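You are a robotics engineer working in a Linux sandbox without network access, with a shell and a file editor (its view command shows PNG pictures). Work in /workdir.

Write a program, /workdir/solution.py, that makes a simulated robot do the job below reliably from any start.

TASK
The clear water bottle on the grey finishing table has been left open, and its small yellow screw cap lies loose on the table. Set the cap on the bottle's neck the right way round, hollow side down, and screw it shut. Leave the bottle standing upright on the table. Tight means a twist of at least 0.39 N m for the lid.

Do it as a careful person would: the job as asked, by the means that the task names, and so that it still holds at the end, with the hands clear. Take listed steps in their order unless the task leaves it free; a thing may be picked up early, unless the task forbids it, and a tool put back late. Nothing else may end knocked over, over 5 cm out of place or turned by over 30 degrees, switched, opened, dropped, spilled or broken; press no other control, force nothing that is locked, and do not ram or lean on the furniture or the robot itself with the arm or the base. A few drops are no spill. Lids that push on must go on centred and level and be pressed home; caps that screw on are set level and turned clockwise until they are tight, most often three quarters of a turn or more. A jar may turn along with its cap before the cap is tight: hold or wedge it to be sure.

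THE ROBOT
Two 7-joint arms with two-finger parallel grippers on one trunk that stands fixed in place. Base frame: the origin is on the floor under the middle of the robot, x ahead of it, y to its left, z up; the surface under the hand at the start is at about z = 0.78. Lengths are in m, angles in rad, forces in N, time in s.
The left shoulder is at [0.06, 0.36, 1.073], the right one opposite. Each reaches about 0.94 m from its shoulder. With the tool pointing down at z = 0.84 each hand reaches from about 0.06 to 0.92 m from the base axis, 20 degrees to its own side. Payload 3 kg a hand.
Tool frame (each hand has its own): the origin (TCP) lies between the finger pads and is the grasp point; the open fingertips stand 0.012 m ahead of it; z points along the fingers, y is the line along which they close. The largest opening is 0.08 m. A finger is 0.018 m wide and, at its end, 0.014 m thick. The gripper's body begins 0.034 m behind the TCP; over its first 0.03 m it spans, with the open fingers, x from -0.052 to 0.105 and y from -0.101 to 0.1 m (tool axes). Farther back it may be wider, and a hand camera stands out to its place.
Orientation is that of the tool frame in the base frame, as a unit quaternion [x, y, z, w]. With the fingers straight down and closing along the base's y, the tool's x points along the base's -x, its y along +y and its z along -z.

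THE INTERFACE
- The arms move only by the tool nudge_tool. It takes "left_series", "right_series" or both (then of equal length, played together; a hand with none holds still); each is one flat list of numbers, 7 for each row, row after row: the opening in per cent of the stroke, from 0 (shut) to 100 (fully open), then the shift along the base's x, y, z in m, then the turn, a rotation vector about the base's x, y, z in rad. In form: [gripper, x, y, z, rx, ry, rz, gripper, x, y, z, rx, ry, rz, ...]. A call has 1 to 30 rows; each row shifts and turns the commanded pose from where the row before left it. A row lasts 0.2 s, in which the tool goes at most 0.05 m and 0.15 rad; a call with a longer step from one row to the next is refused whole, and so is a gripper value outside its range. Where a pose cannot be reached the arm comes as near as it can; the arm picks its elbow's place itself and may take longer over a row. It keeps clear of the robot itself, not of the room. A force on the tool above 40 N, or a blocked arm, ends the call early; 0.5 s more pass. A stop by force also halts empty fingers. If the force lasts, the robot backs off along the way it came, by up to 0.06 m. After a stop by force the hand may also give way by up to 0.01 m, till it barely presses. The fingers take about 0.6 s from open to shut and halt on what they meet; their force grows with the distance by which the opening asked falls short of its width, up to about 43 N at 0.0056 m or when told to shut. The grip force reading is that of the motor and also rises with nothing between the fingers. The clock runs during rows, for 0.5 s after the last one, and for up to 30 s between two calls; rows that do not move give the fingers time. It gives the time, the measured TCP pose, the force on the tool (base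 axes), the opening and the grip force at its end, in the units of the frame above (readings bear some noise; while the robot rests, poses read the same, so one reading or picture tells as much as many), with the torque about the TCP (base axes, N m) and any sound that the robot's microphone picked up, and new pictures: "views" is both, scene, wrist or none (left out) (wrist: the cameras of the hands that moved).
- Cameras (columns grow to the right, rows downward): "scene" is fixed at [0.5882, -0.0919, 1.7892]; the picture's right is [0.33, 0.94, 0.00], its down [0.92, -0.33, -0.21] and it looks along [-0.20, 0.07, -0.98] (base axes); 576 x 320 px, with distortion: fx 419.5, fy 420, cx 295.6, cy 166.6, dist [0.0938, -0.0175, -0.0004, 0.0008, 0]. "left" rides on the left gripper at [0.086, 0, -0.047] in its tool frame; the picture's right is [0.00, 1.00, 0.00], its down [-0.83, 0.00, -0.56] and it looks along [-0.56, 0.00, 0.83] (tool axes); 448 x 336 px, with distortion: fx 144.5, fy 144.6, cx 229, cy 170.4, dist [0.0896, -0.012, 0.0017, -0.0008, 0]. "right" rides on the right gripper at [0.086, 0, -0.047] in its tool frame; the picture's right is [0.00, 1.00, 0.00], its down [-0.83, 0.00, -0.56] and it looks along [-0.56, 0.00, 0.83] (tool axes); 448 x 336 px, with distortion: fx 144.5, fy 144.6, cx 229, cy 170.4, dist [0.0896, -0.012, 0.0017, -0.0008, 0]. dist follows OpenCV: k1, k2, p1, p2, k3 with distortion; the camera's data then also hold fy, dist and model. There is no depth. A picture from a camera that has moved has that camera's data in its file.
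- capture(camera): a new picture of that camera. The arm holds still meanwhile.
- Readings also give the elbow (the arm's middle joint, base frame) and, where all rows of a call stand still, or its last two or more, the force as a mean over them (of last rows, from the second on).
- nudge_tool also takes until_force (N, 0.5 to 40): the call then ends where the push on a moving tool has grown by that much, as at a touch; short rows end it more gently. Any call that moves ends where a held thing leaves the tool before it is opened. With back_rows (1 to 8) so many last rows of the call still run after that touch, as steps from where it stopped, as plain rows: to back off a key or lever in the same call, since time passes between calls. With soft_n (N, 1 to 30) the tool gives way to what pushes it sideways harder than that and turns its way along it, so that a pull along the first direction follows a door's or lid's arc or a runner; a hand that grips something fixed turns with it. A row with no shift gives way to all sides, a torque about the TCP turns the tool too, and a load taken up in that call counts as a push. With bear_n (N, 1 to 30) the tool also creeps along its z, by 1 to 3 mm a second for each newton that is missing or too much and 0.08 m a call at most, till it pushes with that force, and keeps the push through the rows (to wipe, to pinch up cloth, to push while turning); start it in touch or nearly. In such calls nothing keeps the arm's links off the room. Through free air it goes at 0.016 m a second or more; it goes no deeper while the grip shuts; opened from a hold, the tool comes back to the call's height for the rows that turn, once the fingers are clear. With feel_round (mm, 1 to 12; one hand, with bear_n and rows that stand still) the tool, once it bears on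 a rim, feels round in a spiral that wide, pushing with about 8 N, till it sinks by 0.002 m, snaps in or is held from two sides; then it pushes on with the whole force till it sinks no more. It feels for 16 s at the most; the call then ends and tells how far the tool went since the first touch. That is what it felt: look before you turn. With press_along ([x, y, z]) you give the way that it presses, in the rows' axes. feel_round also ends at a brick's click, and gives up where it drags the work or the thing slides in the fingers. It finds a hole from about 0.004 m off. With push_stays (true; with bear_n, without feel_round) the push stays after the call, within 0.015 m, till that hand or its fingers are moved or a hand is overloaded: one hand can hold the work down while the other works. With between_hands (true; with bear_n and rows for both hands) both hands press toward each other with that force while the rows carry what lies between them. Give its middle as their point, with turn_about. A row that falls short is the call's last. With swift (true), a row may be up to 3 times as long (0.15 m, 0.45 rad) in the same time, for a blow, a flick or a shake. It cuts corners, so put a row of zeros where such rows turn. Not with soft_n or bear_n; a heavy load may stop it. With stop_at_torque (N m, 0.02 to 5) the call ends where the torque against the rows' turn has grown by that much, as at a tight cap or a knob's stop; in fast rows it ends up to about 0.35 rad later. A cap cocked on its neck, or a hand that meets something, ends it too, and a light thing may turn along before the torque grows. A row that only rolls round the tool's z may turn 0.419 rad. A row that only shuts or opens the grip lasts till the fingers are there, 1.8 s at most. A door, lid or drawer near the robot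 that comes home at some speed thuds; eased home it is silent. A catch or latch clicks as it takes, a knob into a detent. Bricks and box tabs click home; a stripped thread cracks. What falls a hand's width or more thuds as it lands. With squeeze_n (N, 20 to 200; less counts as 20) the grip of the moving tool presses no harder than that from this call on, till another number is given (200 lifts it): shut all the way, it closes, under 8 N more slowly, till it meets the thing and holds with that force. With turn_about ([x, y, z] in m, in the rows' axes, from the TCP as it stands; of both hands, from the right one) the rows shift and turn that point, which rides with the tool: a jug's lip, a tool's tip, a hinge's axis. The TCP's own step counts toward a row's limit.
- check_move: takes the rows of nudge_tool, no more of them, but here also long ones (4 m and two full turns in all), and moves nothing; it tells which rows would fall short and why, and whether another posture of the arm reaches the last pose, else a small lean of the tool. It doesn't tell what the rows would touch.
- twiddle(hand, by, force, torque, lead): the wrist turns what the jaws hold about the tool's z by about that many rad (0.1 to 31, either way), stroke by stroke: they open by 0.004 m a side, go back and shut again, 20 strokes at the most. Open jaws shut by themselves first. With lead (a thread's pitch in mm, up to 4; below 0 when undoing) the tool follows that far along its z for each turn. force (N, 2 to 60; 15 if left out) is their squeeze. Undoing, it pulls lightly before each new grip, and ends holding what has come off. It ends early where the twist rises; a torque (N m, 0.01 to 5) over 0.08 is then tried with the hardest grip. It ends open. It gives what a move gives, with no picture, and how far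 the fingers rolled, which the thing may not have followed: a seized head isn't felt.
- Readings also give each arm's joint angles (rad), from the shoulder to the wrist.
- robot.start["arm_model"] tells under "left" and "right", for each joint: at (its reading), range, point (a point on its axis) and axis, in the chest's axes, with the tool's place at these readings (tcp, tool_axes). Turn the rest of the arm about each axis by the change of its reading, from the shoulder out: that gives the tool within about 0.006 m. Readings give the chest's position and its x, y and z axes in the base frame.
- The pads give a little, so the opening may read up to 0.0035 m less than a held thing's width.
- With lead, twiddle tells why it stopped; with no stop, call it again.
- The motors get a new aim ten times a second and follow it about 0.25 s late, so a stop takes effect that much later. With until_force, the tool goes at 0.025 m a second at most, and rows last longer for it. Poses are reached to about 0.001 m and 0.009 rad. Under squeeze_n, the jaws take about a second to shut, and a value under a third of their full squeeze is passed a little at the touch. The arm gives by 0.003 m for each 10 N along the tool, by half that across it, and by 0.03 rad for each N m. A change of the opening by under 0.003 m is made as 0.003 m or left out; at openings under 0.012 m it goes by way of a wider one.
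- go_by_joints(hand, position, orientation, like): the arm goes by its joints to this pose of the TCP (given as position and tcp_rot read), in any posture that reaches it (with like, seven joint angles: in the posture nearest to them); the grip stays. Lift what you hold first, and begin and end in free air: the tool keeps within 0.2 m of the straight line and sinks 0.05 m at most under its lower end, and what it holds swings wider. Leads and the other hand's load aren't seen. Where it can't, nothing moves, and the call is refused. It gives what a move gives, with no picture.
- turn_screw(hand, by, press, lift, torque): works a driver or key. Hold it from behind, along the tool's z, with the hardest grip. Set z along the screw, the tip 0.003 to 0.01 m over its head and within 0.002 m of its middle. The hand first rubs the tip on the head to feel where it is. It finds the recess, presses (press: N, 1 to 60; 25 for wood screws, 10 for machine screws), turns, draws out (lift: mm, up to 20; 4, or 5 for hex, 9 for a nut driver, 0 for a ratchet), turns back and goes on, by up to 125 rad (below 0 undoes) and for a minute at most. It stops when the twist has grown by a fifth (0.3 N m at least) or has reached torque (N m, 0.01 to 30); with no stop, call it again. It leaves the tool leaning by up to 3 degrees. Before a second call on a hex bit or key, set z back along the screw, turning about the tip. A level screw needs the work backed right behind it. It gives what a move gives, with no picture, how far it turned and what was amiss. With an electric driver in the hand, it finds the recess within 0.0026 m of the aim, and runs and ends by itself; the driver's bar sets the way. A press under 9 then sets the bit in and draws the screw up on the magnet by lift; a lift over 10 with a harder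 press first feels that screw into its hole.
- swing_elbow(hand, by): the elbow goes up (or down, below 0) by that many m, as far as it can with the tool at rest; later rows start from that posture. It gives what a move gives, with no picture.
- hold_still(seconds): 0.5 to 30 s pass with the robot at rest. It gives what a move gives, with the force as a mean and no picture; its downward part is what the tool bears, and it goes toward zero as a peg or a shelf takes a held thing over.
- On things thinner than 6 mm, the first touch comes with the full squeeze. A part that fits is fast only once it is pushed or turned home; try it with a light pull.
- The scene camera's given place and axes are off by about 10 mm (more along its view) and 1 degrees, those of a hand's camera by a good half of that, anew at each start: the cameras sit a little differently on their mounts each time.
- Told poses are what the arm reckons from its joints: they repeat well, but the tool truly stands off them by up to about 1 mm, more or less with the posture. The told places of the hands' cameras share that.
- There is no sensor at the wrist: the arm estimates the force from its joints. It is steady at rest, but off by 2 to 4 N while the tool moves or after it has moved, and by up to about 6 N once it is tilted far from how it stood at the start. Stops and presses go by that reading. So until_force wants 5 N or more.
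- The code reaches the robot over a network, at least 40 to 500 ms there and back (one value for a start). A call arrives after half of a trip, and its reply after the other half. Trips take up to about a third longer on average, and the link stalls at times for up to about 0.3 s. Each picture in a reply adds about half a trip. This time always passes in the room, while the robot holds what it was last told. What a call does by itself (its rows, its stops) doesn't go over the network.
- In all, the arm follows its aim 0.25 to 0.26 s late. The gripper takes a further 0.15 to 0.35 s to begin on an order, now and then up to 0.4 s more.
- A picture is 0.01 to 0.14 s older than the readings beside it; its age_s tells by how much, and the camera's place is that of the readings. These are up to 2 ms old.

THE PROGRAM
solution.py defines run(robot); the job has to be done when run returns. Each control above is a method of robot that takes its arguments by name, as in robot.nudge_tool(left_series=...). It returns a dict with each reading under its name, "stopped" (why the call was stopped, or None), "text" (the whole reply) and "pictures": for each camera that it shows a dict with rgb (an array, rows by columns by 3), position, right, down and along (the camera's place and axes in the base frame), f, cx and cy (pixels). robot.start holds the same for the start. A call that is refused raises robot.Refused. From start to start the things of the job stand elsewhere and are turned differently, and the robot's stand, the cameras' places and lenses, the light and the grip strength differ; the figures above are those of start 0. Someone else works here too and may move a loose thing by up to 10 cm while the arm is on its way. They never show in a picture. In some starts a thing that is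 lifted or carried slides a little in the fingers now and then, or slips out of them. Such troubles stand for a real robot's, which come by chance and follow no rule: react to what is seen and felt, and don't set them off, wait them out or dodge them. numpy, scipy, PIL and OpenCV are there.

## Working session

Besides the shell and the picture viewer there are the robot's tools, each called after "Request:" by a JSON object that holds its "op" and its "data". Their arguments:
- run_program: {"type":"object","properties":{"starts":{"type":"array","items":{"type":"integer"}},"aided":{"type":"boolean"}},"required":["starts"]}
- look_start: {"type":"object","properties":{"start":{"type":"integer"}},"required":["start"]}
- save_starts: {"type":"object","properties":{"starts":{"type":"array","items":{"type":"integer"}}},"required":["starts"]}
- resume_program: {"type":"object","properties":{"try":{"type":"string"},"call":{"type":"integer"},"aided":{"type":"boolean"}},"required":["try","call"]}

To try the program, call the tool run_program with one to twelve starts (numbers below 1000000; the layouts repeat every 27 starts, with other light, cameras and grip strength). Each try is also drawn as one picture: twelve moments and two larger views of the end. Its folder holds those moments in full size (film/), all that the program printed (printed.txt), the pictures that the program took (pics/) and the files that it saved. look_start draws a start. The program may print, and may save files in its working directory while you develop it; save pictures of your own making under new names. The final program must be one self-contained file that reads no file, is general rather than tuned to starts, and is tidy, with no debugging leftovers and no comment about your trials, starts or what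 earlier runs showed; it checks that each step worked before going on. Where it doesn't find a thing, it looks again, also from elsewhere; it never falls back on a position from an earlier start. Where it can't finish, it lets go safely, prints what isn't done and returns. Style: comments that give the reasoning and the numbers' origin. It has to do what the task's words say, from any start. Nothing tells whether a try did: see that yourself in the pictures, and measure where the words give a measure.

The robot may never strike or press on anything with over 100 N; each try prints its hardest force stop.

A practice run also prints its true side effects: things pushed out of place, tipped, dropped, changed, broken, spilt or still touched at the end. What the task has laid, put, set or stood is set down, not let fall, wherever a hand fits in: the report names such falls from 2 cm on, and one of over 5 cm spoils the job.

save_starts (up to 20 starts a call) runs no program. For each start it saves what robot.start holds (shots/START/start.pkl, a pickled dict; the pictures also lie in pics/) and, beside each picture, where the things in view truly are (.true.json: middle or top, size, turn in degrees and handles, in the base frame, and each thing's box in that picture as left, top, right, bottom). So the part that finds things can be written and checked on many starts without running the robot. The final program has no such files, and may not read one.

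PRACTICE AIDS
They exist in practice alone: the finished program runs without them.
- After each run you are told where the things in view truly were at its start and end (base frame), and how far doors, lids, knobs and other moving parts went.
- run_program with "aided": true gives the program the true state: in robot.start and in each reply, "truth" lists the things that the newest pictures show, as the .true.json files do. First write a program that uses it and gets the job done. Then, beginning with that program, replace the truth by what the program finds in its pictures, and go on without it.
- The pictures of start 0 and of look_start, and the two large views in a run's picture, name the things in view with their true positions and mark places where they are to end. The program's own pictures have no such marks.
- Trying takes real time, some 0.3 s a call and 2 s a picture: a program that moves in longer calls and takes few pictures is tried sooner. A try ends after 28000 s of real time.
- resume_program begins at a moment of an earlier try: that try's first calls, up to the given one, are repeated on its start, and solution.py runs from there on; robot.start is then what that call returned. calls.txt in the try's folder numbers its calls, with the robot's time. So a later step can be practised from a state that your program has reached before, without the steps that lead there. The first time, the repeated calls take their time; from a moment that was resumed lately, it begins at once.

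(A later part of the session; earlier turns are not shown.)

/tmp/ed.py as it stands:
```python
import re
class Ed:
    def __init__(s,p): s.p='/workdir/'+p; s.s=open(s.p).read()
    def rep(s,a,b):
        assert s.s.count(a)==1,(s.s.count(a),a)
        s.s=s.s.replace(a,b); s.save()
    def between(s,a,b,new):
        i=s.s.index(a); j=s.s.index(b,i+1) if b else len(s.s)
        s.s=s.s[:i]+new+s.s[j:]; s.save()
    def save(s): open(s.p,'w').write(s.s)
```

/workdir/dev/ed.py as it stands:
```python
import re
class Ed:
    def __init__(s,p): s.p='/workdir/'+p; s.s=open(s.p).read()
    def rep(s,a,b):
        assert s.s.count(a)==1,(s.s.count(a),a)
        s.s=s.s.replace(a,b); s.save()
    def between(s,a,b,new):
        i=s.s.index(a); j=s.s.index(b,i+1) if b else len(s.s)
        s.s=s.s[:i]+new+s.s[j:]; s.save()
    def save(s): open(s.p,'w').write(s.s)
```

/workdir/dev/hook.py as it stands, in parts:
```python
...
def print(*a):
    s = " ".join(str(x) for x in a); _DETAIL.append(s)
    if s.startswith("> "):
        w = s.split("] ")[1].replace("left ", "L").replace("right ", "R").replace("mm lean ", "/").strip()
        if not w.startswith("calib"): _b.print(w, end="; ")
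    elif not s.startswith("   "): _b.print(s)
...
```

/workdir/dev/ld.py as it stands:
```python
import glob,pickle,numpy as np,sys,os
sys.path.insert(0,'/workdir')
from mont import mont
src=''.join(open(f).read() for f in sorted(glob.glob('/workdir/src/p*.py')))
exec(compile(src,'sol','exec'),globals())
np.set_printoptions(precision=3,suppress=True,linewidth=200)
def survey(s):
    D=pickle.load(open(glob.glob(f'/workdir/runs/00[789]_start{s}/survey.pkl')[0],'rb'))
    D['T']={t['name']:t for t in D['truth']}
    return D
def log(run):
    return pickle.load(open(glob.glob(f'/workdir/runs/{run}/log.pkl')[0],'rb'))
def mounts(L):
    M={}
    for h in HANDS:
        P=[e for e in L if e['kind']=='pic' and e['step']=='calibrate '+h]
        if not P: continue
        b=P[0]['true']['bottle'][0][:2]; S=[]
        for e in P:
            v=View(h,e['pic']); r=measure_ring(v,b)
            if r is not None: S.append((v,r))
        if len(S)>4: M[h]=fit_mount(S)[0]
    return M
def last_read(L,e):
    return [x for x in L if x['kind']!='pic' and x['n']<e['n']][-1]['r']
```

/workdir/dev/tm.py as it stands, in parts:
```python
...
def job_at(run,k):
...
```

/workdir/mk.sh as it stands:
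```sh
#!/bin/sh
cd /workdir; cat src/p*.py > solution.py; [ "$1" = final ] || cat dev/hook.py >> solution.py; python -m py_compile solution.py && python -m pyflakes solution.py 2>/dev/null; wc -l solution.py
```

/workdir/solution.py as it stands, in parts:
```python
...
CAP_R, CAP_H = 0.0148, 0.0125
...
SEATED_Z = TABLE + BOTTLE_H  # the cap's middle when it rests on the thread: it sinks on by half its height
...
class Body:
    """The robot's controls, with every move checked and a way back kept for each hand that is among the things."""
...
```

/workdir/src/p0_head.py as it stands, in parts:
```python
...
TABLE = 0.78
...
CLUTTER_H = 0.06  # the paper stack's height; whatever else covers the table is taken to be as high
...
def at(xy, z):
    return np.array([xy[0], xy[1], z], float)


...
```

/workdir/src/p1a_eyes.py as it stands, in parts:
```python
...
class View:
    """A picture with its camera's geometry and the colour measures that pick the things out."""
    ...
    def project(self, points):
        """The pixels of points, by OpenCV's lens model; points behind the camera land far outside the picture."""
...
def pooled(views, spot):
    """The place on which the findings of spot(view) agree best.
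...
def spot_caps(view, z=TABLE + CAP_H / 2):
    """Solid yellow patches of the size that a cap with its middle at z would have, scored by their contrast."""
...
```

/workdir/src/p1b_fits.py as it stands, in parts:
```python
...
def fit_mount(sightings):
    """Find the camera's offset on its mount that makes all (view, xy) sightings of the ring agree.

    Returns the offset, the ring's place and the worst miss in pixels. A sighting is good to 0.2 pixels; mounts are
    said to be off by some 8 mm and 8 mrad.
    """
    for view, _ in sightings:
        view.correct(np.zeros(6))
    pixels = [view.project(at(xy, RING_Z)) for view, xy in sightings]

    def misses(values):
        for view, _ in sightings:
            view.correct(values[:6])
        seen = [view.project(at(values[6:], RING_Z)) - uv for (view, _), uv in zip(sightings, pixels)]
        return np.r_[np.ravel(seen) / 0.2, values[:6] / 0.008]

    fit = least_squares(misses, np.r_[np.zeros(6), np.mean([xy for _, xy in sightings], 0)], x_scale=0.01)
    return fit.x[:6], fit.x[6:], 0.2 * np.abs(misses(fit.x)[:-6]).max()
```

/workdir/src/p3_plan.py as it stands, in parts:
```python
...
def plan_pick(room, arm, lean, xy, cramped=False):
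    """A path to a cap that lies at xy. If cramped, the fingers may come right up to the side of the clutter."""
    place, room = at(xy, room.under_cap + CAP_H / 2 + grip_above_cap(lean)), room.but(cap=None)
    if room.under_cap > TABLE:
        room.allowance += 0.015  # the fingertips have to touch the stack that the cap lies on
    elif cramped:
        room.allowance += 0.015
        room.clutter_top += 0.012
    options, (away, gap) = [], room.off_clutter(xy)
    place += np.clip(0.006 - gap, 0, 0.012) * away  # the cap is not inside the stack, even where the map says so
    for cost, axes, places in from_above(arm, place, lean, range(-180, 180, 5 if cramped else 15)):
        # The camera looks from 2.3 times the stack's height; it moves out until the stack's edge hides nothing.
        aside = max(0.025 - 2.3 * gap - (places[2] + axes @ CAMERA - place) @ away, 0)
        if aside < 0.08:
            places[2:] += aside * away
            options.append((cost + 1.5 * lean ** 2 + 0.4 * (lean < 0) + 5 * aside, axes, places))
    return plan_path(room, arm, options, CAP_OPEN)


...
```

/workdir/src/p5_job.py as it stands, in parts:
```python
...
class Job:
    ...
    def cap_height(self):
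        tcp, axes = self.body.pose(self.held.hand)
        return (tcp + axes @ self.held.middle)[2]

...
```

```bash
            body.withdraw(hand, keep=len(body.trails[hand]) - 1)
        # The edge needs 3 mm to dip past the neck, and 3 more allow for errors; 8 mm back make sure that it hooks.
        self.lower_cap(tilted, 0.006 * low)
        body.rows(hand, [[0, 0, 0.0005, 0, 0, 0]] + [[*(-0.008 / 5 * low), 0, 0, 0]] * 5)
        low_edge = tilted @ self.held.middle + CAP_R * low - 0.005 * UP
        body.rows(hand, [[0, 0, 0, *(levelling / 5)]] * 5, turn_about=low_edge.tolist(), until_force=TOUCH)
        touched = body.touch_down(hand, 0.012)
        body.trails[hand][2:] = [(body.pose(hand)[0] + 0.02 * UP, axes)]
        # A cap that rests on top of the neck stands half its height too high; the line is drawn midway.
        return touched and abs(self.cap_height() - SEATED_Z) < CAP_H / 4

    def lower_cap(self, axes, offset):
        body, hand = self.body, self.held.hand
        above = at(self.room.things["bottle"], SEATED_Z + HOVER) + offset - axes @ self.held.middle
        body.advance(hand, above, axes)
        body.advance(hand, above, axes)  # again, for the last millimetre and a way back that begins straight up
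        if not body.touch_down(hand, HOVER + 0.006):
            raise Trouble("the cap did not meet the neck")

    def cap_height(self):
        tcp, axes = self.body.pose(self.held.hand)
        return (tcp + axes @ self.held.middle)[2]

    # Screwing

    def screw(self, hold, path):
        """Hold the bottle, which would otherwise turn along, screw the cap tight, and see that the bottle stands."""
        body, hand = self.body, path.hand
        self.enter(hold, OPEN)
        self.glance(hold.hand, in_view="bottle")
        body.advance(hold.hand, hold.places[1], hold.axes)
        # The view from above guides the holder. The arms' reckonings differ as they did when both measured the ring.
        self.approach(path, "bottle", CAP_OPEN)
        shift = at(self.room.things["bottle"] - path.places[0, :2], 0)
        if len(self.rings) == 2 and np.linalg.norm(self.rings[hold.hand] - self.rings[hand]) < 0.003:
            shift[:2] += self.rings[hold.hand] - self.rings[hand]
        body.move(hold.hand, hold.places[1] + shift, hold.axes)
        body.advance(hold.hand, hold.places[0] + shift, hold.axes, speed=0.05)
        self.grip(hold.hand, "bottle", 2 * BOTTLE_R - 0.003)  # its wall gives a little
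        self.sight(hand, "bottle")
        place = at(self.room.things["bottle"], path.places[0, 2])
        self.turn_cap(hand, place, path.axes)
        body.withdraw(hand, keep=1)
        self.let_go(hold.hand)
        # The freed bottle rights itself. The jaws, at half its height, follow half as far, so as not to drag it.
        body.call("hold_still", seconds=2)
        self.sight(hand, "bottle")
        sprung = hold.axes[:2, 1] @ (self.room.things["bottle"] - place[:2])
        body.sidestep(hold.hand, np.clip(sprung / 2, -0.002, 0.002) * hold.axes[:, 1])
        body.withdraw(hold.hand, keep=1)
        self.sight(hand, "bottle")
        self.tight = True

    def turn_cap(self, hand, place, axes):
        """Turn clockwise in strokes, following the thread down, until the cap is snug and then proves tight."""
        body, half = self.body, half_stroke(lean_of(axes))
        stroke = [[0, 0, -0.08 * LEAD, 0, 0, -0.08]] * int(2 * half / 0.08)  # slow, so that it stops within 0.1 rad
        snug = tight = eased = False
        body.advance(hand, place + 0.02 * UP, axes)
        body.advance(hand, place, axes, speed=0.05, until_force=2 * TOUCH)
        for _ in range(int(8 / half) + 4):  # two and a half turns, where three quarters of one are usual
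            body.move(hand, place - min(self.turned, 1.5 * np.pi) * LEAD * UP, turn(half * UP) @ axes)
            self.grip(hand, "cap", 2 * CAP_R)
            before = body.pose(hand)
            if snug:
                snug, tight = False, self.tighten(hand)
            else:
                snug = bool(body.rows(hand, stroke, stop_at_torque=0.9 * TIGHT))
            gained = -turn_between(before[1], body.pose(hand)[1])[2]
            if snug and not eased and self.turned + gained < np.pi / 2:
                # A cap that binds so soon is cocked. Turned back, it can settle on the thread.
                body.move(hand, *before)
                snug, eased, gained = False, True, 0
            self.turned += gained
            self.let_go(hand)
            if tight:
                return
        raise Trouble("the cap does not become tight")

    def tighten(self, hand):
        """Turn on in small steps and tell whether the twist has reached TIGHT.

        Both wrists bear the same twist, so their mean is used. It scatters by up to 0.1 N m and creeps away at rest:
        hence it is read right after each step, averaged, and asked to pass TIGHT with a margin. The pads slip at
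        about twice TIGHT, which spares the thread.
        """
        def twist_after(angle):
            self.body.rows(hand, [[0, 0, 0, 0, 0, -angle]])
            return (self.body.now[hand + "_wrist_torque"][2] - self.body.now[OTHER[hand] + "_wrist_torque"][2]) / 2

        unloaded, twists = np.mean([twist_after(0) for _ in range(4)]), []
        for _ in range(14):  # 0.7 rad; the twist builds up within 0.45
            twists.append(twist_after(0.05) - unloaded)
            if len(twists) > 3 and np.mean(twists[-3:]) > 1.75 * TIGHT:
                break
        return np.convolve(twists, np.ones(4) / 4, "valid").max() > 1.2 * TIGHT

    # Choosing what to do next

    def displaced(self):
        return [name for name, home in self.homes.items()
                if np.linalg.norm(self.room.things.get(name, np.inf) - home) > LEEWAY]

    def undone(self):
        cap = [] if self.tight else ["the cap is not screwed tight" if self.capped else "the cap is not on the bottle"]
        return cap + [f"the {name} is not back in its place" for name in self.displaced()]

    def go_on_with_cap(self):
        """Turn the held cap over or seat it; if neither can be done in this grip, lay it down."""
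        body, room, held = self.body, self.room, self.held
        arm, other = body.arms[held.hand], body.arms[OTHER[held.hand]]
        if held.hollow_up and not held.unfit:
            paths = plan_turning(room, arm, other, held.lean)
            if paths:
                return self.turn_over(*paths)
        elif not held.unfit:
            path = plan_seat(room, arm, held.lean, body.joints(held.hand))
            if path:
                return self.seat_cap(path)
        path = plan_laying(room, arm, held.lean)
        if path is None:
            raise Trouble("there is no room to lay the cap down")
        return self.lay_cap(path)

    def next_step(self):
        body, room = self.body, self.room
        if self.held:
            return self.go_on_with_cap()
        if not self.capped and "cap" not in room.things:
            raise Trouble("the cap is nowhere to be seen")
        for hand in HANDS:
            sighting = hand not in body.mounts and not self.capped and plan_sighting(room, body.arms[hand])
            if sighting:
                return self.calibrate(sighting)
        plan = plan_job(room, body.arms)
        if plan is None:
            raise Trouble("no clear way to do the job was found")
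        for name in "flask", "bottle":
            if name in plan.paths:
                return self.carry(name, plan.paths[name])
        if "pick" in plan.paths:
            return self.pick_cap(plan.paths["pick"])
        return self.screw(plan.paths["hold"], plan.paths["screw"])

    def put_back(self):
        """One step of tidying up: lay down a cap that is still held, or carry a moved thing home."""
        if self.held:
            self.held = self.held._replace(unfit=True)
            return self.go_on_with_cap()
        for name in self.displaced():
            if name in self.room.things:
                path = plan_return(self.room, self.body.arms, name, self.homes[name])
                if path:
                    return self.carry(name, path)
        raise Trouble("no clear way was found to put things back")

    def persist(self, step, finished):
        """Take steps until finished, or until the same trouble has come four times. A slip is no fault of the plan."""
        troubles = collections.Counter()
        for _ in range(60):  # ten times the steps of a plain job
            try:
                self.path = None
                self.stand_clear()
                if finished():
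                    return
                self.just_surveyed = not self.surveyed
                if self.just_surveyed:
                    self.survey()
                if not finished():
                    step()
            except Trouble as trouble:
                print(f"Trouble: {trouble}.")
                self.surveyed &= isinstance(trouble, Shifted)
                if self.path and not isinstance(trouble, (Shifted, Dropped)):
                    self.body.arms[self.path.hand].failures.append(self.path)
                if not isinstance(trouble, Dropped):
                    troubles[str(trouble)] += 1
                if troubles[str(trouble)] > 3:
                    return

    def work(self):
        self.persist(self.next_step, lambda: self.tight)
        self.persist(self.put_back, lambda: not self.held and not self.displaced())
        for hand in HANDS:
            with contextlib.suppress(Trouble):
                self.park(hand)
        print(f"Not done: {'; '.join(self.undone())}." if self.undone() else "Done: the bottle is screwed shut.")


def run(robot):
    Job(robot).work()
E
python - <<'E'
import sys; sys.path.insert(0,'/workdir/dev')
from ed import Ed
e=Ed('dev/hook.py')
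e.rep("_mhc = measure_held_cap","""_fo = fit_outline
def fit_outline(view, *a, **k):
    view.fit = _fo(view, *a, **k); return view.fit
_tighten = Job.tighten
def _tg(self, hand):
    n = len(_LOG); r = _tighten(self, hand)
    t = np.array([(e["r"][hand + "_wrist_torque"][2] - e["r"][OTHER[hand] + "_wrist_torque"][2]) / 2 for e in _LOG[n:]])
    print("   twists", np.round(t[4:] - t[:4].mean(), 2)); print("   stroke", round(np.degrees(self.turned)), len(t) - 4, round((t[-3:].mean() - t[:4].mean()), 2), r); return r
Job.tighten = _tg
_mhc = measure_held_cap""")
E
python dev/cmp.py | sed -n '100,400p'; ./mk.sh final; awk 'length>120{print FILENAME":"FNR": "length}' src/*.py; python -m pyflakes solution.py
```

```text
+        self.reserve = 0.0
+        self.failures = []
-        self.hand_from = len(balls) + 3
+        self.hand_from = len(balls)
+Path = collections.namedtuple('Path', 'cost clearance hand axes places postures swept')
+Plan = collections.namedtuple('Plan', 'cost paths')
+PICK_LEANS = np.radians([0, 15, 25, -15, 35, 42, 50])
-        gap[..., :-4] = np.minimum(gap, z - radii - TABLE + 0.016)[..., :-4]
+        gap[..., :-4] = np.minimum(gap, z - radii - TABLE + CLEAR - 0.004)[..., :-4]
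-Path = collections.namedtuple('Path', 'cost clearance hand axes places postures swept')
-Plan = collections.namedtuple('Plan', 'cost paths')
-
-def first_of(plans):
-    return next(filter(None, plans), None)
-    change = (q - (arm.home if near is None else near)) * [1, 1, 1, 0.3, 1, 0.3, 0.3]
+    change = (q - (arm.rest if near is None else near)) * [1, 1, 1, 0.3, 1, 0.3, 0.3]
-        pick = order[first:first + 30]
-        way, tool = (places[index[pick]], axes[index[pick]])
-        postures, legs = ([q[pick]], [])
+        batch = order[first:first + 30]
+        way, tool = (places[index[batch]], axes[index[batch]])
+        postures, legs = ([q[batch]], [])
-        legs += [arm.follow(q[pick], *pose, 4) for pose in also(way[:, 0], tool)]
-        steps = np.vstack([q[pick][None]] + [steps for steps, _ in legs])
-        least = np.minimum(clear[pick], room.clearance(arm, steps, opening, handling, arm.partner).min(0))
-        good = np.all([arm.slack(steps).min(0) > SLACK, least > CLEAR, *(reached for _, reached in legs)], axis=0)
+        legs += [arm.follow(q[batch], *pose, 4) for pose in also(way[:, 0], tool)]
+        swept = np.vstack([q[batch][None]] + [steps for steps, _ in legs])
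+        least = np.minimum(clear[batch], room.clearance(arm, swept, opening, handling, arm.partner).min(0))
+        good = np.all([arm.slack(swept).min(0) > SLACK, least > CLEAR, *(reached for _, reached in legs)], axis=0)
-            total = np.where(good, cost[pick] + worry(least), np.inf)
+            total = np.where(good, cost[batch] + worry(least), np.inf)
-            return Path(total[k], least[k], arm.hand, tool[k], way[k], np.array(postures)[:, k], steps[:, k])
+            return Path(total[k], least[k], arm.hand, tool[k], way[k], np.array(postures)[:, k], swept[:, k])
+    return None
+
+def plan_travel(room, arm, start, goal, other):
+
+    def least_gap(a, b):
+        along = np.linspace(0, 1, int(np.abs(b - a).max() / 0.07) + 2)[:, None, None]
+        return room.clearance(arm, a + along * (b - a), OPEN, other=other).min(0)
+
+    def length(vias, end):
+        return np.linalg.norm(vias - end, axis=1) + 4 * np.linalg.norm(arm.pose(vias)[0] - arm.pose(end)[0], axis=1)
+    ends = room.clearance(arm, np.array([start, goal]), OPEN, other=other)
+    if ends[1] < 0.005:
+        return None
+    straight, chance = (least_gap(start[None], goal[None]), np.random.default_rng(0))
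+    for needed in np.minimum([ROOMY - 0.004, CLEAR + 0.01, CLEAR - 0.005], ends.min() - [0.004, 0.008, 0.012]):
+        if straight > needed:
+            return [goal]
+        for middle, spread in (((start + goal) / 2, 0.25), ((start + goal) / 2, 0.5), (arm.rest, 0.4), (arm.rest, 0.8)):
+            vias = middle + spread * chance.normal(size=(400, 7))
+            vias = vias[(arm.slack(vias) > 2 * SLACK) & (room.clearance(arm, vias, OPEN, other=other) > ROOMY)][:100]
+            if len(vias):
+                vias = vias[np.minimum(least_gap(start, vias), least_gap(vias, goal)) > needed]
+            if len(vias):
+                return [vias[(length(vias, start) + length(vias, goal)).argmin()], goal]
-def lean_of(axes):
-    return np.arccos(np.clip(-axes[2, 2], -1, 1)) * np.sign(axes[2, 0])
-
-def stroke_of(lean):
+def half_stroke(lean):
+def plan_setting(room, arms):
+    best = None
+    for lean in PICK_LEANS:
+        for arm in arms.values():
+            if (best is None or best.cost > 1.5 * lean ** 2 + 0.25) and plan_seat(room, arm, lean):
+                pick = plan_pick(room, arm, lean, room.things['cap'])
+                seat = pick and plan_seat(room, arm, lean, pick.postures[-1])
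+                best = cheapest([best, seat and Plan(pick.cost + seat.cost, {'pick': pick, 'seat': seat})])
+    return best
+
+def plan_hold(room, arm, other):
+    xy, options = (room.things['bottle'], [])
+    for heading in bearing(arm, xy) + np.radians(range(-110, 111, 10)):
+        for flipped, height in ((False, 0.16), (True, 0.125)):
+            axes = tool_axes(heading, np.pi / 2, flipped)
+            grip = at(xy, TABLE + height) - 0.0075 * axes[:, 2]
+            entry = at(grip - 0.1 * axes[:, 2], TRAVEL_Z + 0.025)
+            options.append((0.2 * flipped, axes, [grip, grip - 0.065 * axes[:, 2], entry]))
+    return plan_path(room.but(cap=None), arm, options, OPEN, 'bottle', other)
+
+def plan_screwing(room, arms):
+    place, best = (at(room.things['bottle'], SEATED_Z + 0.005), None)
+    for lean in np.radians([0, 20, 40, 60, 75]):
+        for capper, holder in itertools.permutations(arms.values()):
+            if best is None or best.cost > 0.6 * lean + 0.25:
+                options = from_above(capper, place, lean, (-30, -15, 0, 15, 30), 0.6 * lean)
+                ends = [turn(way * half_stroke(lean) * UP) for way in (1, -1)]
+                screw = plan_path(room, capper, options, CAP_OPEN, 'bottle', also=lambda place, axes: [(place, end @ axes) for end in ends])
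+                hold = screw and plan_hold(room, holder, capper.obstacle(screw.swept[::2], CAP_OPEN))
+                best = cheapest([best, hold and Plan(hold.cost + screw.cost, {'hold': hold, 'screw': screw})])
+    return best
+
+def plan_laying(room, arm, lean):
+    room = room.but(cap=None)
+    room.under_cap = TABLE
+    paths = filter(None, (plan_pick(room, arm, lean, spot) for spot in open_spots(room)))
+    return cheapest((path._replace(cost=path.cost + 0.05 * k) for k, path in zip(range(10), paths)))
+
-    leans = [lean for lean in PICK_LEANS[:5] if plan_seat(room, taker, lean)] or [lean for lean in PICK_LEANS[:5] if plan_laying(room, taker, lean)]
+    leans = [new for new in PICK_LEANS[:5] if plan_seat(room, taker, new)] or [new for new in PICK_LEANS[:5] if plan_laying(room, taker, new)]
-def plan_setting(room, arms):
-    best = None
-    for lean in PICK_LEANS:
-        for arm in arms.values():
-            if (best is None or best.cost > 1.5 * lean ** 2 + 0.25) and plan_seat(room, arm, lean):
-                pick = plan_pick(room, arm, lean, room.things['cap'])
-                seat = pick and plan_seat(room, arm, lean, pick.postures[-1])
-                best = cheapest([best, seat and Plan(pick.cost + seat.cost, {'pick': pick, 'seat': seat})])
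-    return best
-
-def plan_hold(room, arm, other):
-    xy, options = (room.things['bottle'], [])
-    for heading in bearing(arm, xy) + np.radians(range(-110, 111, 10)):
-        for flipped, height in ((False, 0.16), (True, 0.125)):
-            axes = tool_axes(heading, np.pi / 2, flipped)
-            grip = at(xy, TABLE + height) - 0.0075 * axes[:, 2]
-            entry = at(grip - 0.1 * axes[:, 2], TRAVEL_Z + 0.025)
-            options.append((0.2 * flipped, axes, [grip, grip - 0.065 * axes[:, 2], entry]))
-    return plan_path(room.but(cap=None), arm, options, OPEN, 'bottle', other)
-
-def plan_screwing(room, arms):
-    place, best = (at(room.things['bottle'], SEATED_Z + 0.005), None)
-    for lean in np.radians([0, 20, 40, 60, 75]):
-        for capper, holder in ((arms['left'], arms['right']), (arms['right'], arms['left'])):
-            if best is None or best.cost > 0.6 * lean + 0.25:
-                options = from_above(capper, place, lean, (-30, -15, 0, 15, 30), 0.6 * lean)
-                ends = [turn(way * stroke_of(lean) * UP) for way in (1, -1)]
-                screw = plan_path(room, capper, options, CAP_OPEN, 'bottle', also=lambda place, axes: [(place, end @ axes) for end in ends])
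-                hold = screw and plan_hold(room, holder, capper.obstacle(screw.swept[::2], CAP_OPEN))
-                best = cheapest([best, hold and Plan(hold.cost + screw.cost, {'hold': hold, 'screw': screw})])
-    return best
-
-    spots = np.vstack([spots[steady & room.passable(name, spots)], stops[room.but(**{name: home}).passable(name, stops)]])
-    return first_of((plan_carry(room, arms, name, spot) for spot in spots))
-
-def plan_laying(room, arm, lean):
-    room = room.but(cap=None)
-    room.under_cap = TABLE
-    paths = filter(None, (plan_pick(room, arm, lean, spot) for spot in open_spots(room)))
-    return cheapest((path._replace(cost=path.cost + 0.05 * k) for k, path in zip(range(10), paths)))
-
-def plan_in_place(room, arms, budget=np.inf):
-    screwing = plan_screwing(room, arms)
-    if screwing is None or screwing.cost > budget:
-        return None
-    setting = plan_setting(room, arms) if 'cap' in room.things else Plan(0, {})
-    return setting and Plan(setting.cost + screwing.cost, {**setting.paths, **screwing.paths})
+    goals = [*spots[steady & room.passable(name, spots)], *stops[room.but(**{name: home}).passable(name, stops)]]
+    return next(filter(None, (plan_carry(room, arms, name, goal) for goal in goals)), None)
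-        return plan_in_place(room, arms, budget)
+        screwing = plan_screwing(room, arms)
+        if screwing is None or screwing.cost > budget:
+            return None
+        setting = plan_setting(room, arms) if 'cap' in room.things else Plan(0, {})
+        return setting and Plan(setting.cost + screwing.cost, {**setting.paths, **screwing.paths})
-
-def plan_travel(room, arm, start, goal, opening, other):
-
-    def least_gap(a, b):
-        along = np.linspace(0, 1, int(np.abs(b - a).max() / 0.07) + 2)[:, None, None]
-        return room.clearance(arm, a + along * (b - a), opening, other=other).min(0)
-    ends = room.clearance(arm, np.array([start, goal]), opening, other=other)
-    if ends[1] < 0.005:
-        return None
-    straight, chance = (least_gap(start[None], goal[None]), np.random.default_rng(0))
-    for needed in np.minimum([ROOMY - 0.004, CLEAR + 0.01, CLEAR - 0.005], ends.min() - [0.004, 0.008, 0.012]):
-        if straight > needed:
-            return [goal]
-        for middle, spread in (((start + goal) / 2, 0.25), ((start + goal) / 2, 0.5), (arm.home, 0.4), (arm.home, 0.8)):
-            vias = middle + spread * chance.normal(size=(400, 7))
-            vias = vias[(arm.slack(vias) > 2 * SLACK) & (room.clearance(arm, vias, opening, other=other) > ROOMY)][:100]
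-            if len(vias):
-                vias = vias[np.minimum(least_gap(start, vias), least_gap(vias, goal)) > needed]
-            if len(vias):
-                lengths = sum((np.linalg.norm(vias - end, axis=1) + 4 * np.linalg.norm(arm.pose(vias)[0] - arm.pose(end)[0], axis=1) for end in (start, goal)))
-                return [vias[lengths.argmin()], goal]
-    return None
-        obstacle = (other.balls(self.joints(other.hand), OPEN), other.radii)
+        obstacle = other.obstacle(self.joints(other.hand), OPEN)
-            way = plan_travel(room, arm, q, goal, OPEN, obstacle)
+            way = plan_travel(room, arm, q, goal, obstacle)
+
+    def approach(self, path, name, opening=None):
+        self.enter(path, opening)
+        if name == 'cap':
+            self.glance(path.hand)
+        self.body.advance(path.hand, path.places[-2], path.axes)
+        planned, view = (self.room.things[name], self.sight(path.hand, name))
+        if np.linalg.norm(self.room.things[name] - planned) > np.clip(path.clearance - CLEAR, 0.004, 0.012):
+            raise Shifted(f'the {name} is elsewhere than planned')
+        return view
+
+    def grip(self, hand, name, width, squeeze=200, tolerance=0.004):
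+        if abs(self.body.jaws(hand, 0, squeeze) - width) > tolerance:
+            raise Trouble(f'the {name} is not between the fingers')
-        ring, sightings = (self.room.things['bottle'], [])
+        sightings = []
-                found = measure_ring(view, ring, reach=0.05, size_error=0.005)
+                found = measure_ring(view, self.room.things['bottle'], reach=0.05, size_error=0.005)
-
-    def approach(self, path, name, opening=None):
-        self.enter(path, opening)
-        if name == 'cap':
-            self.glance(path.hand)
-        self.body.advance(path.hand, path.places[-2], path.axes)
-        planned, view = (self.room.things[name], self.sight(path.hand, name))
-        if np.linalg.norm(self.room.things[name] - planned) > np.clip(path.clearance - CLEAR, 0.004, 0.012):
-            raise Shifted(f'the {name} is elsewhere than planned')
-        return view
-
-    def grip(self, hand, name, width, squeeze=200, tolerance=0.004):
-        if abs(self.body.jaws(hand, 0, squeeze) - width) > tolerance:
-            raise Trouble(f'the {name} is not between the fingers')
-    def check_hold(self):
-        held = self.held
-        found = measure_held_cap(self.body.look(held.hand), *self.body.pose(held.hand), held.middle, held.lean)
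-        if found is None:
-            self.held = held._replace(depth_known=False)
-            return False
-        aside, deeper, tilt = found
-        pivoted = abs(tilt) > 0.2
-        slid = pivoted or abs(deeper) > 0.004
-        self.held = held._replace(middle=held.middle + turn([0, -held.lean, 0]) @ [aside, 0, deeper * slid], lean=held.lean - tilt * pivoted, depth_known=held.depth_know
-        if pivoted:
-            raise Shifted('the cap has turned between the fingers')
-        return True
-
+
+    def check_hold(self):
+        held = self.held
+        found = measure_held_cap(self.body.look(held.hand), *self.body.pose(held.hand), held.middle, held.lean)
+        if found is None:
+            self.held = held._replace(depth_known=False)
+            return False
+        aside, deeper, tilt = found
+        pivoted = abs(tilt) > 0.2
+        slid = pivoted or abs(deeper) > 0.004
+        self.held = held._replace(middle=held.middle + turn([0, -held.lean, 0]) @ [aside, 0, deeper * slid], lean=held.lean - tilt * pivoted, depth_known=held.depth_know
+        if pivoted:
+            raise Shifted('the cap has turned between the fingers')
+        return True
+    def lay_cap(self, path):
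+        body, hand = (self.body, path.hand)
+        self.enter(path)
+        body.advance(hand, path.places[2], path.axes)
+        body.advance(hand, path.places[1], path.axes, speed=0.05)
+        body.advance(hand, path.places[1], path.axes)
+        if not body.touch_down(hand, 0.028):
+            raise Trouble('the cap did not meet the table')
+        self.held = None
+        self.room = self.room.but(cap=path.places[0, :2])
+        self.room.under_cap = TABLE
+        self.let_go(hand)
+        body.withdraw(hand)
+
-                return body.withdraw(hand)
+                return
-
-    def lower_cap(self, axes, offset):
-        body, hand = (self.body, self.held.hand)
-        above = at(self.room.things['bottle'], SEATED_Z + HOVER) + offset - axes @ self.held.middle
-        body.advance(hand, above, axes)
-        body.advance(hand, above, axes)
-        if not body.touch_down(hand, HOVER + 0.006):
-            raise Trouble('the cap did not meet the neck')
-
-    def cap_height(self):
-        tcp, axes = self.body.pose(self.held.hand)
-        return (tcp + axes @ self.held.middle)[2]
-        body.rows(hand, [[0, 0, 0.0005, 0, 0, 0]] + [[*-0.0016 * low, 0, 0, 0]] * 5)
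+        body.rows(hand, [[0, 0, 0.0005, 0, 0, 0]] + [[*-0.008 / 5 * low, 0, 0, 0]] * 5)
-        return touched and abs(self.cap_height() - SEATED_Z) < 0.0033
-
-    def lay_cap(self, path):
-        body, hand = (self.body, path.hand)
-        self.enter(path)
-        body.advance(hand, path.places[2], path.axes)
-        body.advance(hand, path.places[1], path.axes, speed=0.05)
-        body.advance(hand, path.places[1], path.axes)
-        if not body.touch_down(hand, 0.028):
-            raise Trouble('the cap did not meet the table')
-        self.held = None
-        self.room = self.room.but(cap=path.places[0, :2])
-        self.room.under_cap = TABLE
-        self.let_go(hand)
-        body.withdraw(hand)
+        return touched and abs(self.cap_height() - SEATED_Z) < CAP_H / 4
+
+    def lower_cap(self, axes, offset):
+        body, hand = (self.body, self.held.hand)
+        above = at(self.room.things['bottle'], SEATED_Z + HOVER) + offset - axes @ self.held.middle
+        body.advance(hand, above, axes)
+        body.advance(hand, above, axes)
+        if not body.touch_down(hand, HOVER + 0.006):
+            raise Trouble('the cap did not meet the neck')
+
+    def cap_height(self):
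+        tcp, axes = self.body.pose(self.held.hand)
1765 solution.py
python3.13: No module named pyflakes
```

```bash
cd /workdir; python - <<'E'
import sys; sys.path.insert(0,'/workdir/dev')
from ed import Ed
e=Ed('src/p5_job.py')
e.rep("""        # A cap that rests on top of the neck stands half its height too high; the line is drawn midway.
        return touched and abs(self.cap_height() - SEATED_Z) < CAP_H / 4""","""        # A cap that rests on top of the neck stands 6 to 7 mm too high; the line is drawn midway.
        return touched and abs(self.cap_height() - SEATED_Z) < 0.0033""")
e.rep("except Trouble as trouble:","except (Trouble, ValueError) as trouble:  # the latter from a picture that a fit cannot work with")
e=Ed('src/p3_plan.py')
e.rep("# The camera looks from 2.3 times the stack's height; it moves out until the stack's edge hides nothing.","# The camera is about 2.3 times as high as the stack; it moves out until the stack's edge hides nothing.")
e=Ed('src/p1b_fits.py')
e.rep("""A sighting is good to 0.2 pixels; mounts are
    said to be off by some 8 mm and 8 mrad.""","""A sighting is good to 0.2 pixels; by the
    robot's description, a mount is off by roughly 8 mm and 8 mrad.""")
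E
cat > dev/bind.py <<'E'

# practice only: make the first stroke stop early, as a cocked cap would
_rows = Body.rows; _BOUND = []
def _rows_bind(self, hand, steps, **k):
    if "stop_at_torque" in k and not _BOUND:
        _BOUND.append(1); _rows(self, hand, steps[:8], **k); print("BIND"); return "torque"
    return _rows(self, hand, steps, **k)
Body.rows = _rows_bind
E
./mk.sh; cat dev/bind.py >> solution.py
```

```text
1865 solution.py
```

Request:
{"op": "run_program", "data": {"starts": [175,176,177,178], "aided": true}}

```text
start 175: the program ran to its end; ended at 366 s after 205 calls; force stops 0; side effects: none; picture: runs/034_start175/film.png
truly, at the start (base frame, m): water bottle middle [0.69, 0.187, 0.909], turned 79.0 degrees; drink flask middle [0.475, 0.456, 0.906], turned -134.0 degrees
truly, at the end (base frame, m): water bottle middle [0.691, 0.19, 0.909], turned 78.0 degrees; drink flask middle [0.475, 0.456, 0.906], turned -134.0 degrees
survey; pick_cap L43/15; seat_cap L115/15; screw R28/-90 L117/0; BIND
Done: the bottle is screwed shut.
end: {'cap': ([0.691, 0.19, 1.035], 0)} ['stroke 196 14 -0.05 False', 'stroke 268 8 0.7 True']

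start 176: the program ran to its end; ended at 284 s after 173 calls; force stops 0; side effects: none; picture: runs/034_start176/film.png
truly, at the start (base frame, m): water bottle middle [0.761, -0.095, 0.909], turned 145.0 degrees; drink flask middle [0.559, 0.133, 0.906], turned -129.0 degrees
truly, at the end (base frame, m): water bottle middle [0.76, -0.094, 0.909], turned 145.0 degrees
survey; pick_cap L45/35; seat_cap L110/35; screw L48/-90 R89/0; BIND
Done: the bottle is screwed shut.
end: {'cap': ([0.76, -0.094, 1.035], 0)} ['stroke 261 8 0.7 True']

start 177: the program ran to its end; ended at 311 s after 197 calls; force stops 0; side effects: none; picture: runs/034_start177/film.png
truly, at the start (base frame, m): water bottle middle [0.787, -0.191, 0.909], turned 16.0 degrees; drink flask middle [0.614, -0.257, 0.906], turned -84.0 degrees; statement stack middle [0.73, 0.016, 0.825], turned -80.0 degrees
truly, at the end (base frame, m): water bottle middle [0.787, -0.192, 0.909], turned 16.0 degrees
survey; pick_cap R56/0; seat_cap R79/0; screw R30/-90 L46/60; BIND
Done: the bottle is screwed shut.
end: {'cap': ([0.787, -0.192, 1.035], 0)} ['stroke 46 14 -0.12 False', 'stroke 268 14 0.61 True']

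start 178: the program ran to its end; ended at 510 s after 289 calls; force stops 0; side effects: none; picture: runs/034_start178/film.png
truly, at the start (base frame, m): water bottle middle [0.601, -0.101, 0.909], turned -31.0 degrees; drink flask middle [0.664, 0.127, 0.906], turned 178.0 degrees
truly, at the end (base frame, m): water bottle middle [0.602, -0.103, 0.909], turned -31.0 degrees
survey; carry flask L125/40; pick_cap L45/25; Trouble: what was held has left the fingers.
survey; saw cap [0.7666 0.0503] 0.78 true (array([0.811, 0.025, 0.846]), 0)
pick_cap L51/0; turn_over L80/90 R50/-73; seat_cap R113/25; screw R44/-90 L117/0; BIND
carry flask L115/40; Trouble: what was held has left the fingers.
survey; saw cap None 1.03175 true (array([ 0.602, -0.103,  1.035]), 0)
carry flask L118/40; Not done: the cap is not screwed tight.
end: {'cap': ([0.602, -0.103, 1.035], 0)} ['stroke 268 9 0.7 True']
```

```bash
cd /workdir; tail -22 runs/034_start178/detail.txt | cut -c1-200; cd dev; cat > t43.py <<'E'
from tm import *
for a in sys.argv[1:]:
    run,k=a.split(':'); J,G=job_at(run,int(k))
    for n in range(5,len(J.views)+1,2):
        print(run,n,{round(z,3):(lambda f:(f.xy,round(float(f.score),2)))(pooled(J.views[:n],lambda v: spot_caps(v,z+CAP_H/2))) for z in (TABLE,TABLE+.06,SEATED_Z-CAP_H/2)}, pooled(J.views[:n],spot_rings))
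    for v in J.views: print('  ',v.camera,[(xy.round(3),round(s,2)) for xy,s in spot_caps(v,SEATED_Z)], v.project(at(G[-1]['true']['bottle'][0],SEATED_Z)).round())
E
OMP_NUM_THREADS=1 python t43.py 034_start178:2 033_start161:1 033_start166:2 033_start172:2
```

```text
BIND
   twists [0.39 0.49 0.53 0.58 0.73 0.64 0.63 0.75 0.73]
   stroke 268 9 0.7 True
   measure_cap #212 [ 0.5988 -0.1015] err [-3.2  1.5]mm (-0.1, 0.97)
   measure_cap #215 [ 0.5989 -0.1014] err [-3.1  1.6]mm (0.0, 1.0)
> [222 t=390] carry flask left 115mm lean 40
   measure_flask #230 [0.9385 0.1741] err [-0.5  0.1]mm (2.2, 1.0)
   ## flask [0.939 0.174 0.906] -> [0.938 0.175 0.936] tilt 0 at call 234 t=411.9
   ## flask [0.938 0.175 0.936] -> [0.922 0.176 0.906] tilt 1 at call 235 t=414.1
   ## call 235 nudge_tool stopped: stopped in row 8 (left hand): the held thing left the tool; the commanded pose is now the measured one
Trouble: what was held has left the fingers.
> [243 t=429] survey 
saw cap None 1.03175 true (array([ 0.602, -0.103,  1.035]), 0)
> [266 t=462] carry flask left 118mm lean 40
   measure_flask #274 [0.9222 0.1774] err [0.2 0.4]mm (2.2, 1.0)
   ## flask [0.922 0.177 0.906] -> [0.922 0.178 0.935] tilt 0 at call 278 t=484.2
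   ## flask [0.922 0.178 0.935] -> [0.663 0.128 0.936] tilt 0 at call 279 t=490.9
   ## flask [0.663 0.128 0.936] -> [0.663 0.128 0.906] tilt 0 at call 281 t=497.8
   touch #281 True [0.6638 0.1282 1.0204] 
   measure_flask #284 [0.662  0.1286] err [-1.   0.6]mm (2.1, 0.98)
Not done: the cap is not screwed tight.
end: {'cap': ([0.602, -0.103, 1.035], 0)} ['stroke 268 9 0.7 True']
034_start178 5 {0.78: (None, 0.0), 0.84: (array([ 0.786, -0.057]), 0.36), 1.032: (array([ 0.596, -0.103]), 0.71)} Found(xy=array([ 0.602, -0.1  ]), score=np.float64(0.1452394425868988))
034_start178 7 {0.78: (None, 0.0), 0.84: (array([ 0.786, -0.057]), 0.36), 1.032: (array([ 0.605, -0.105]), 0.92)} Found(xy=array([ 0.602, -0.1  ]), score=np.float64(0.1452394425868988))
   scene [(array([ 0.561, -0.133]), 0.14)] [340. 192.]
   right [(array([ 0.594, -0.103]), 0.4), (array([ 0.652, -0.487]), 0.17)] [314. 187.]
   left [] [ -3. 138.]
   left [] [-121. -136.]
   right [(array([ 0.6  , -0.103]), 0.34)] [283.  63.]
   right [(array([ 0.614, -0.108]), 0.52)] [239. 299.]
   left [] [338. 371.]
033_start161 5 {0.78: (None, 0.0), 0.84: (None, 0.0), 1.032: (array([ 0.66 , -0.198]), 1.12)} Found(xy=array([ 0.666, -0.196]), score=np.float64(0.11219823360443115))
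   scene [(array([ 0.626, -0.189]), 0.46), (array([ 0.842, -0.072]), 0.24), (array([0.769, 0.165]), 0.14)] [379. 147.]
   left [] [150. 263.]
   right [(array([ 0.661, -0.199]), 0.52), (array([ 0.772, -0.013]), 0.14)] [182. 222.]
   left [(array([ 0.658, -0.189]), 0.31)] [ 59. 228.]
   right [(array([ 0.66 , -0.201]), 0.4), (array([ 0.885, -0.024]), 0.16)] [233. 144.]
033_start166 5 {0.78: (None, 0.0), 0.84: (array([0.746, 0.038]), 0.1), 1.032: (array([0.736, 0.047]), 1.44)} Found(xy=array([0.912, 0.08 ]), score=np.float64(0.031735096126794815))
   scene [(array([0.735, 0.038]), 0.34)] [305. 270.]
   left [(array([0.729, 0.046]), 0.47), (array([0.851, 0.094]), 0.27), (array([0.786, 0.28 ]), 0.13)] [ 98. 222.]
   right [(array([0.743, 0.047]), 0.52), (array([0.857, 0.059]), 0.11)] [405. 201.]
   right [(array([0.955, 0.047]), 0.12)] [435.  97.]
   left [(array([0.736, 0.047]), 0.55)] [101. 136.]
033_start172 5 {0.78: (array([ 0.842, -0.64 ]), 0.04), 0.84: (array([ 0.997, -0.161]), 0.04), 1.032: (array([ 0.67, -0.13]), 0.65)} Found(xy=array([ 0.678, -0.128]), score=np.float64(0.12698298692703247))
033_start172 7 {0.78: (array([ 0.842, -0.64 ]), 0.04), 0.84: (array([ 0.997, -0.161]), 0.04), 1.032: (array([ 0.672, -0.13 ]), 1.16)} Found(xy=array([ 0.677, -0.128]), score=np.float64(0.15573621154957498))
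   scene [(array([ 0.698, -0.128]), 0.32), (array([ 1.005, -0.269]), 0.11), (array([ 0.529, -0.436]), 0.11)] [248. 178.]
   right [(array([ 0.669, -0.13 ]), 0.33), (array([ 0.886, -0.274]), 0.17), (array([ 0.882, -0.346]), 0.13)] [311. 211.]
   left [(array([ 0.879, -0.095]), 0.2)] [-25. 166.]
   right [(array([ 0.67 , -0.131]), 0.3), (array([ 0.992, -0.268]), 0.2)] [282. 120.]
   left [] [-137.  -31.]
   left [] [366. 333.]
   right [(array([ 0.673, -0.13 ]), 0.53)] [229. 253.]
```

```bash
cd /workdir; python - <<'E'
import sys; sys.path.insert(0,'/workdir/dev')
from ed import Ed
e=Ed('src/p5_job.py')
e.between("            # The cap lies on the table, the stack or the neck","        things[\"flask\"]",'''            # The cap lies on the table, the stack or the neck: where the views agree, weighted by what is likely.
            neck = SEATED_Z - CAP_H / 2
            weights = {TABLE: 1, TABLE + CLUTTER_H: 0.8, neck: 1 if self.capped or self.tight else 0.6}
            caps = {z: pooled(self.views, lambda view: spot_caps(view, z + CAP_H / 2)) for z in weights}
            score, under = max((weights[z] * caps[z].score, z) for z in weights)
            sure = score > 0.45 * strictness
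            self.capped = sure and under == neck
            things["bottle" if self.capped else "cap"] = caps[under].xy if sure else None
            if sure and not self.capped:
                self.tight, self.turned = False, 0.0
''')
E
cd dev; cat > t44.py <<'E'
# all surveys: scores of the three hypotheses against the truth
from ld import *
for d in sorted(glob.glob('/workdir/runs/029_*')+glob.glob('/workdir/runs/03[0-4]_*')):
    run=os.path.basename(d); L=log(run)['log']; groups=[]
    for e in L:
        if e['kind']=='pic' and e['step'].startswith('survey'):
            if e['cam']=='scene': groups.append([])
            groups[-1].append(e)
    for k,G in enumerate(groups[:3]):
        V=[View(e['cam'],e['pic']) for e in G[:5]]; t=G[-1]['true'].get('cap')
        F=[pooled(V,lambda v: spot_caps(v,z+CAP_H/2)) for z in (TABLE,TABLE+.06,SEATED_Z-CAP_H/2)]
        print(run,k,len(G),t and (t[0][2],t[1]),' '.join('%.2f'%f.score for f in F),'ring %.2f'%pooled(V,spot_rings).score,flush=True)
E
OMP_NUM_THREADS=1 python t44.py | sed 's/np.float64//' > /tmp/t44.txt; awk '{print}' /tmp/t44.txt | sort -k8 -n -r | head -24; echo; sort -k6 -n /tmp/t44.txt | grep "(0.78" | head -12
```

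```text
029_start143 1 5 ((1.035), 0) 0.00 0.21 1.48 ring 0.04
031_start162 1 5 ((1.038), 0) 0.00 0.00 1.39 ring 0.08
033_start166 2 5 ((1.038), 0) 0.00 0.10 1.08 ring 0.04
031_start161 2 5 ((1.038), 0) 0.00 0.00 0.97 ring 0.05
033_start161 1 5 ((1.038), 0) 0.00 0.00 0.82 ring 0.11
033_start172 2 7 ((1.038), 0) 0.04 0.04 0.63 ring 0.13
031_start171 2 7 ((1.038), 0) 0.16 0.33 0.63 ring 0.10
034_start178 2 7 ((1.035), 0) 0.00 0.39 0.54 ring 0.11
030_start152 1 5 ((0.786), 0) 1.23 0.40 0.42 ring 0.20
030_start152 0 5 ((0.786), 0) 1.36 0.42 0.33 ring 0.25
030_start151 1 5 ((0.786), 0) 0.85 0.38 0.33 ring 0.41
031_start165 1 5 ((0.786), 0) 1.36 0.42 0.29 ring 0.25
030_start155 1 5 ((0.786), 0) 1.36 0.53 0.27 ring 0.27
030_start153 1 5 ((0.846), 0) 0.52 1.47 0.27 ring 0.18
029_start144 1 5 ((0.786), 180) 0.74 0.38 0.27 ring 0.14
031_start170 1 5 ((0.786), 0) 0.73 0.24 0.26 ring 0.54
029_start138 1 5 ((0.796), 90) 0.82 0.42 0.26 ring 0.22
032_start170 1 5 ((0.786), 0) 0.78 0.25 0.25 ring 0.51
033_start174 0 5 ((0.786), 0) 0.79 0.35 0.24 ring 0.26
031_start171 1 5 ((0.786), 0) 0.77 0.29 0.24 ring 0.14
031_start166 1 5 ((0.786), 0) 1.25 0.50 0.24 ring 0.14
031_start165 0 5 ((0.786), 0) 1.36 0.41 0.24 ring 0.40
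030_start154 1 5 ((0.786), 0) 1.51 0.54 0.24 ring 0.21
029_start138 0 5 ((0.786), 0) 0.74 0.31 0.24 ring 0.40

030_start155 0 7 ((0.786), 0) 0.41 0.41 0.21 ring 0.35
031_start167 2 7 ((0.786), 0) 0.41 0.41 0.23 ring 0.24
031_start163 1 7 ((0.786), 0) 0.45 0.23 0.21 ring 0.12
031_start167 0 5 ((0.786), 0) 0.46 0.42 0.21 ring 0.44
032_start167 0 5 ((0.786), 0) 0.47 0.43 0.21 ring 0.44
031_start163 0 5 ((0.786), 0) 0.54 0.25 0.17 ring 0.16
032_start163 0 5 ((0.786), 0) 0.56 0.26 0.17 ring 0.19
030_start148 1 5 ((0.786), 0) 0.67 0.31 0.18 ring 0.25
033_start172 1 5 ((0.786), 0) 0.67 0.26 0.22 ring 0.16
029_start147 0 5 ((0.786), 0) 0.69 0.43 0.18 ring 0.13
033_start172 0 5 ((0.786), 0) 0.69 0.23 0.19 ring 0.23
033_start166 0 5 ((0.786), 0) 0.72 0.40 0.19 ring 0.25
```

```bash
cd /workdir; ./mk.sh
```

```text
1865 solution.py
```

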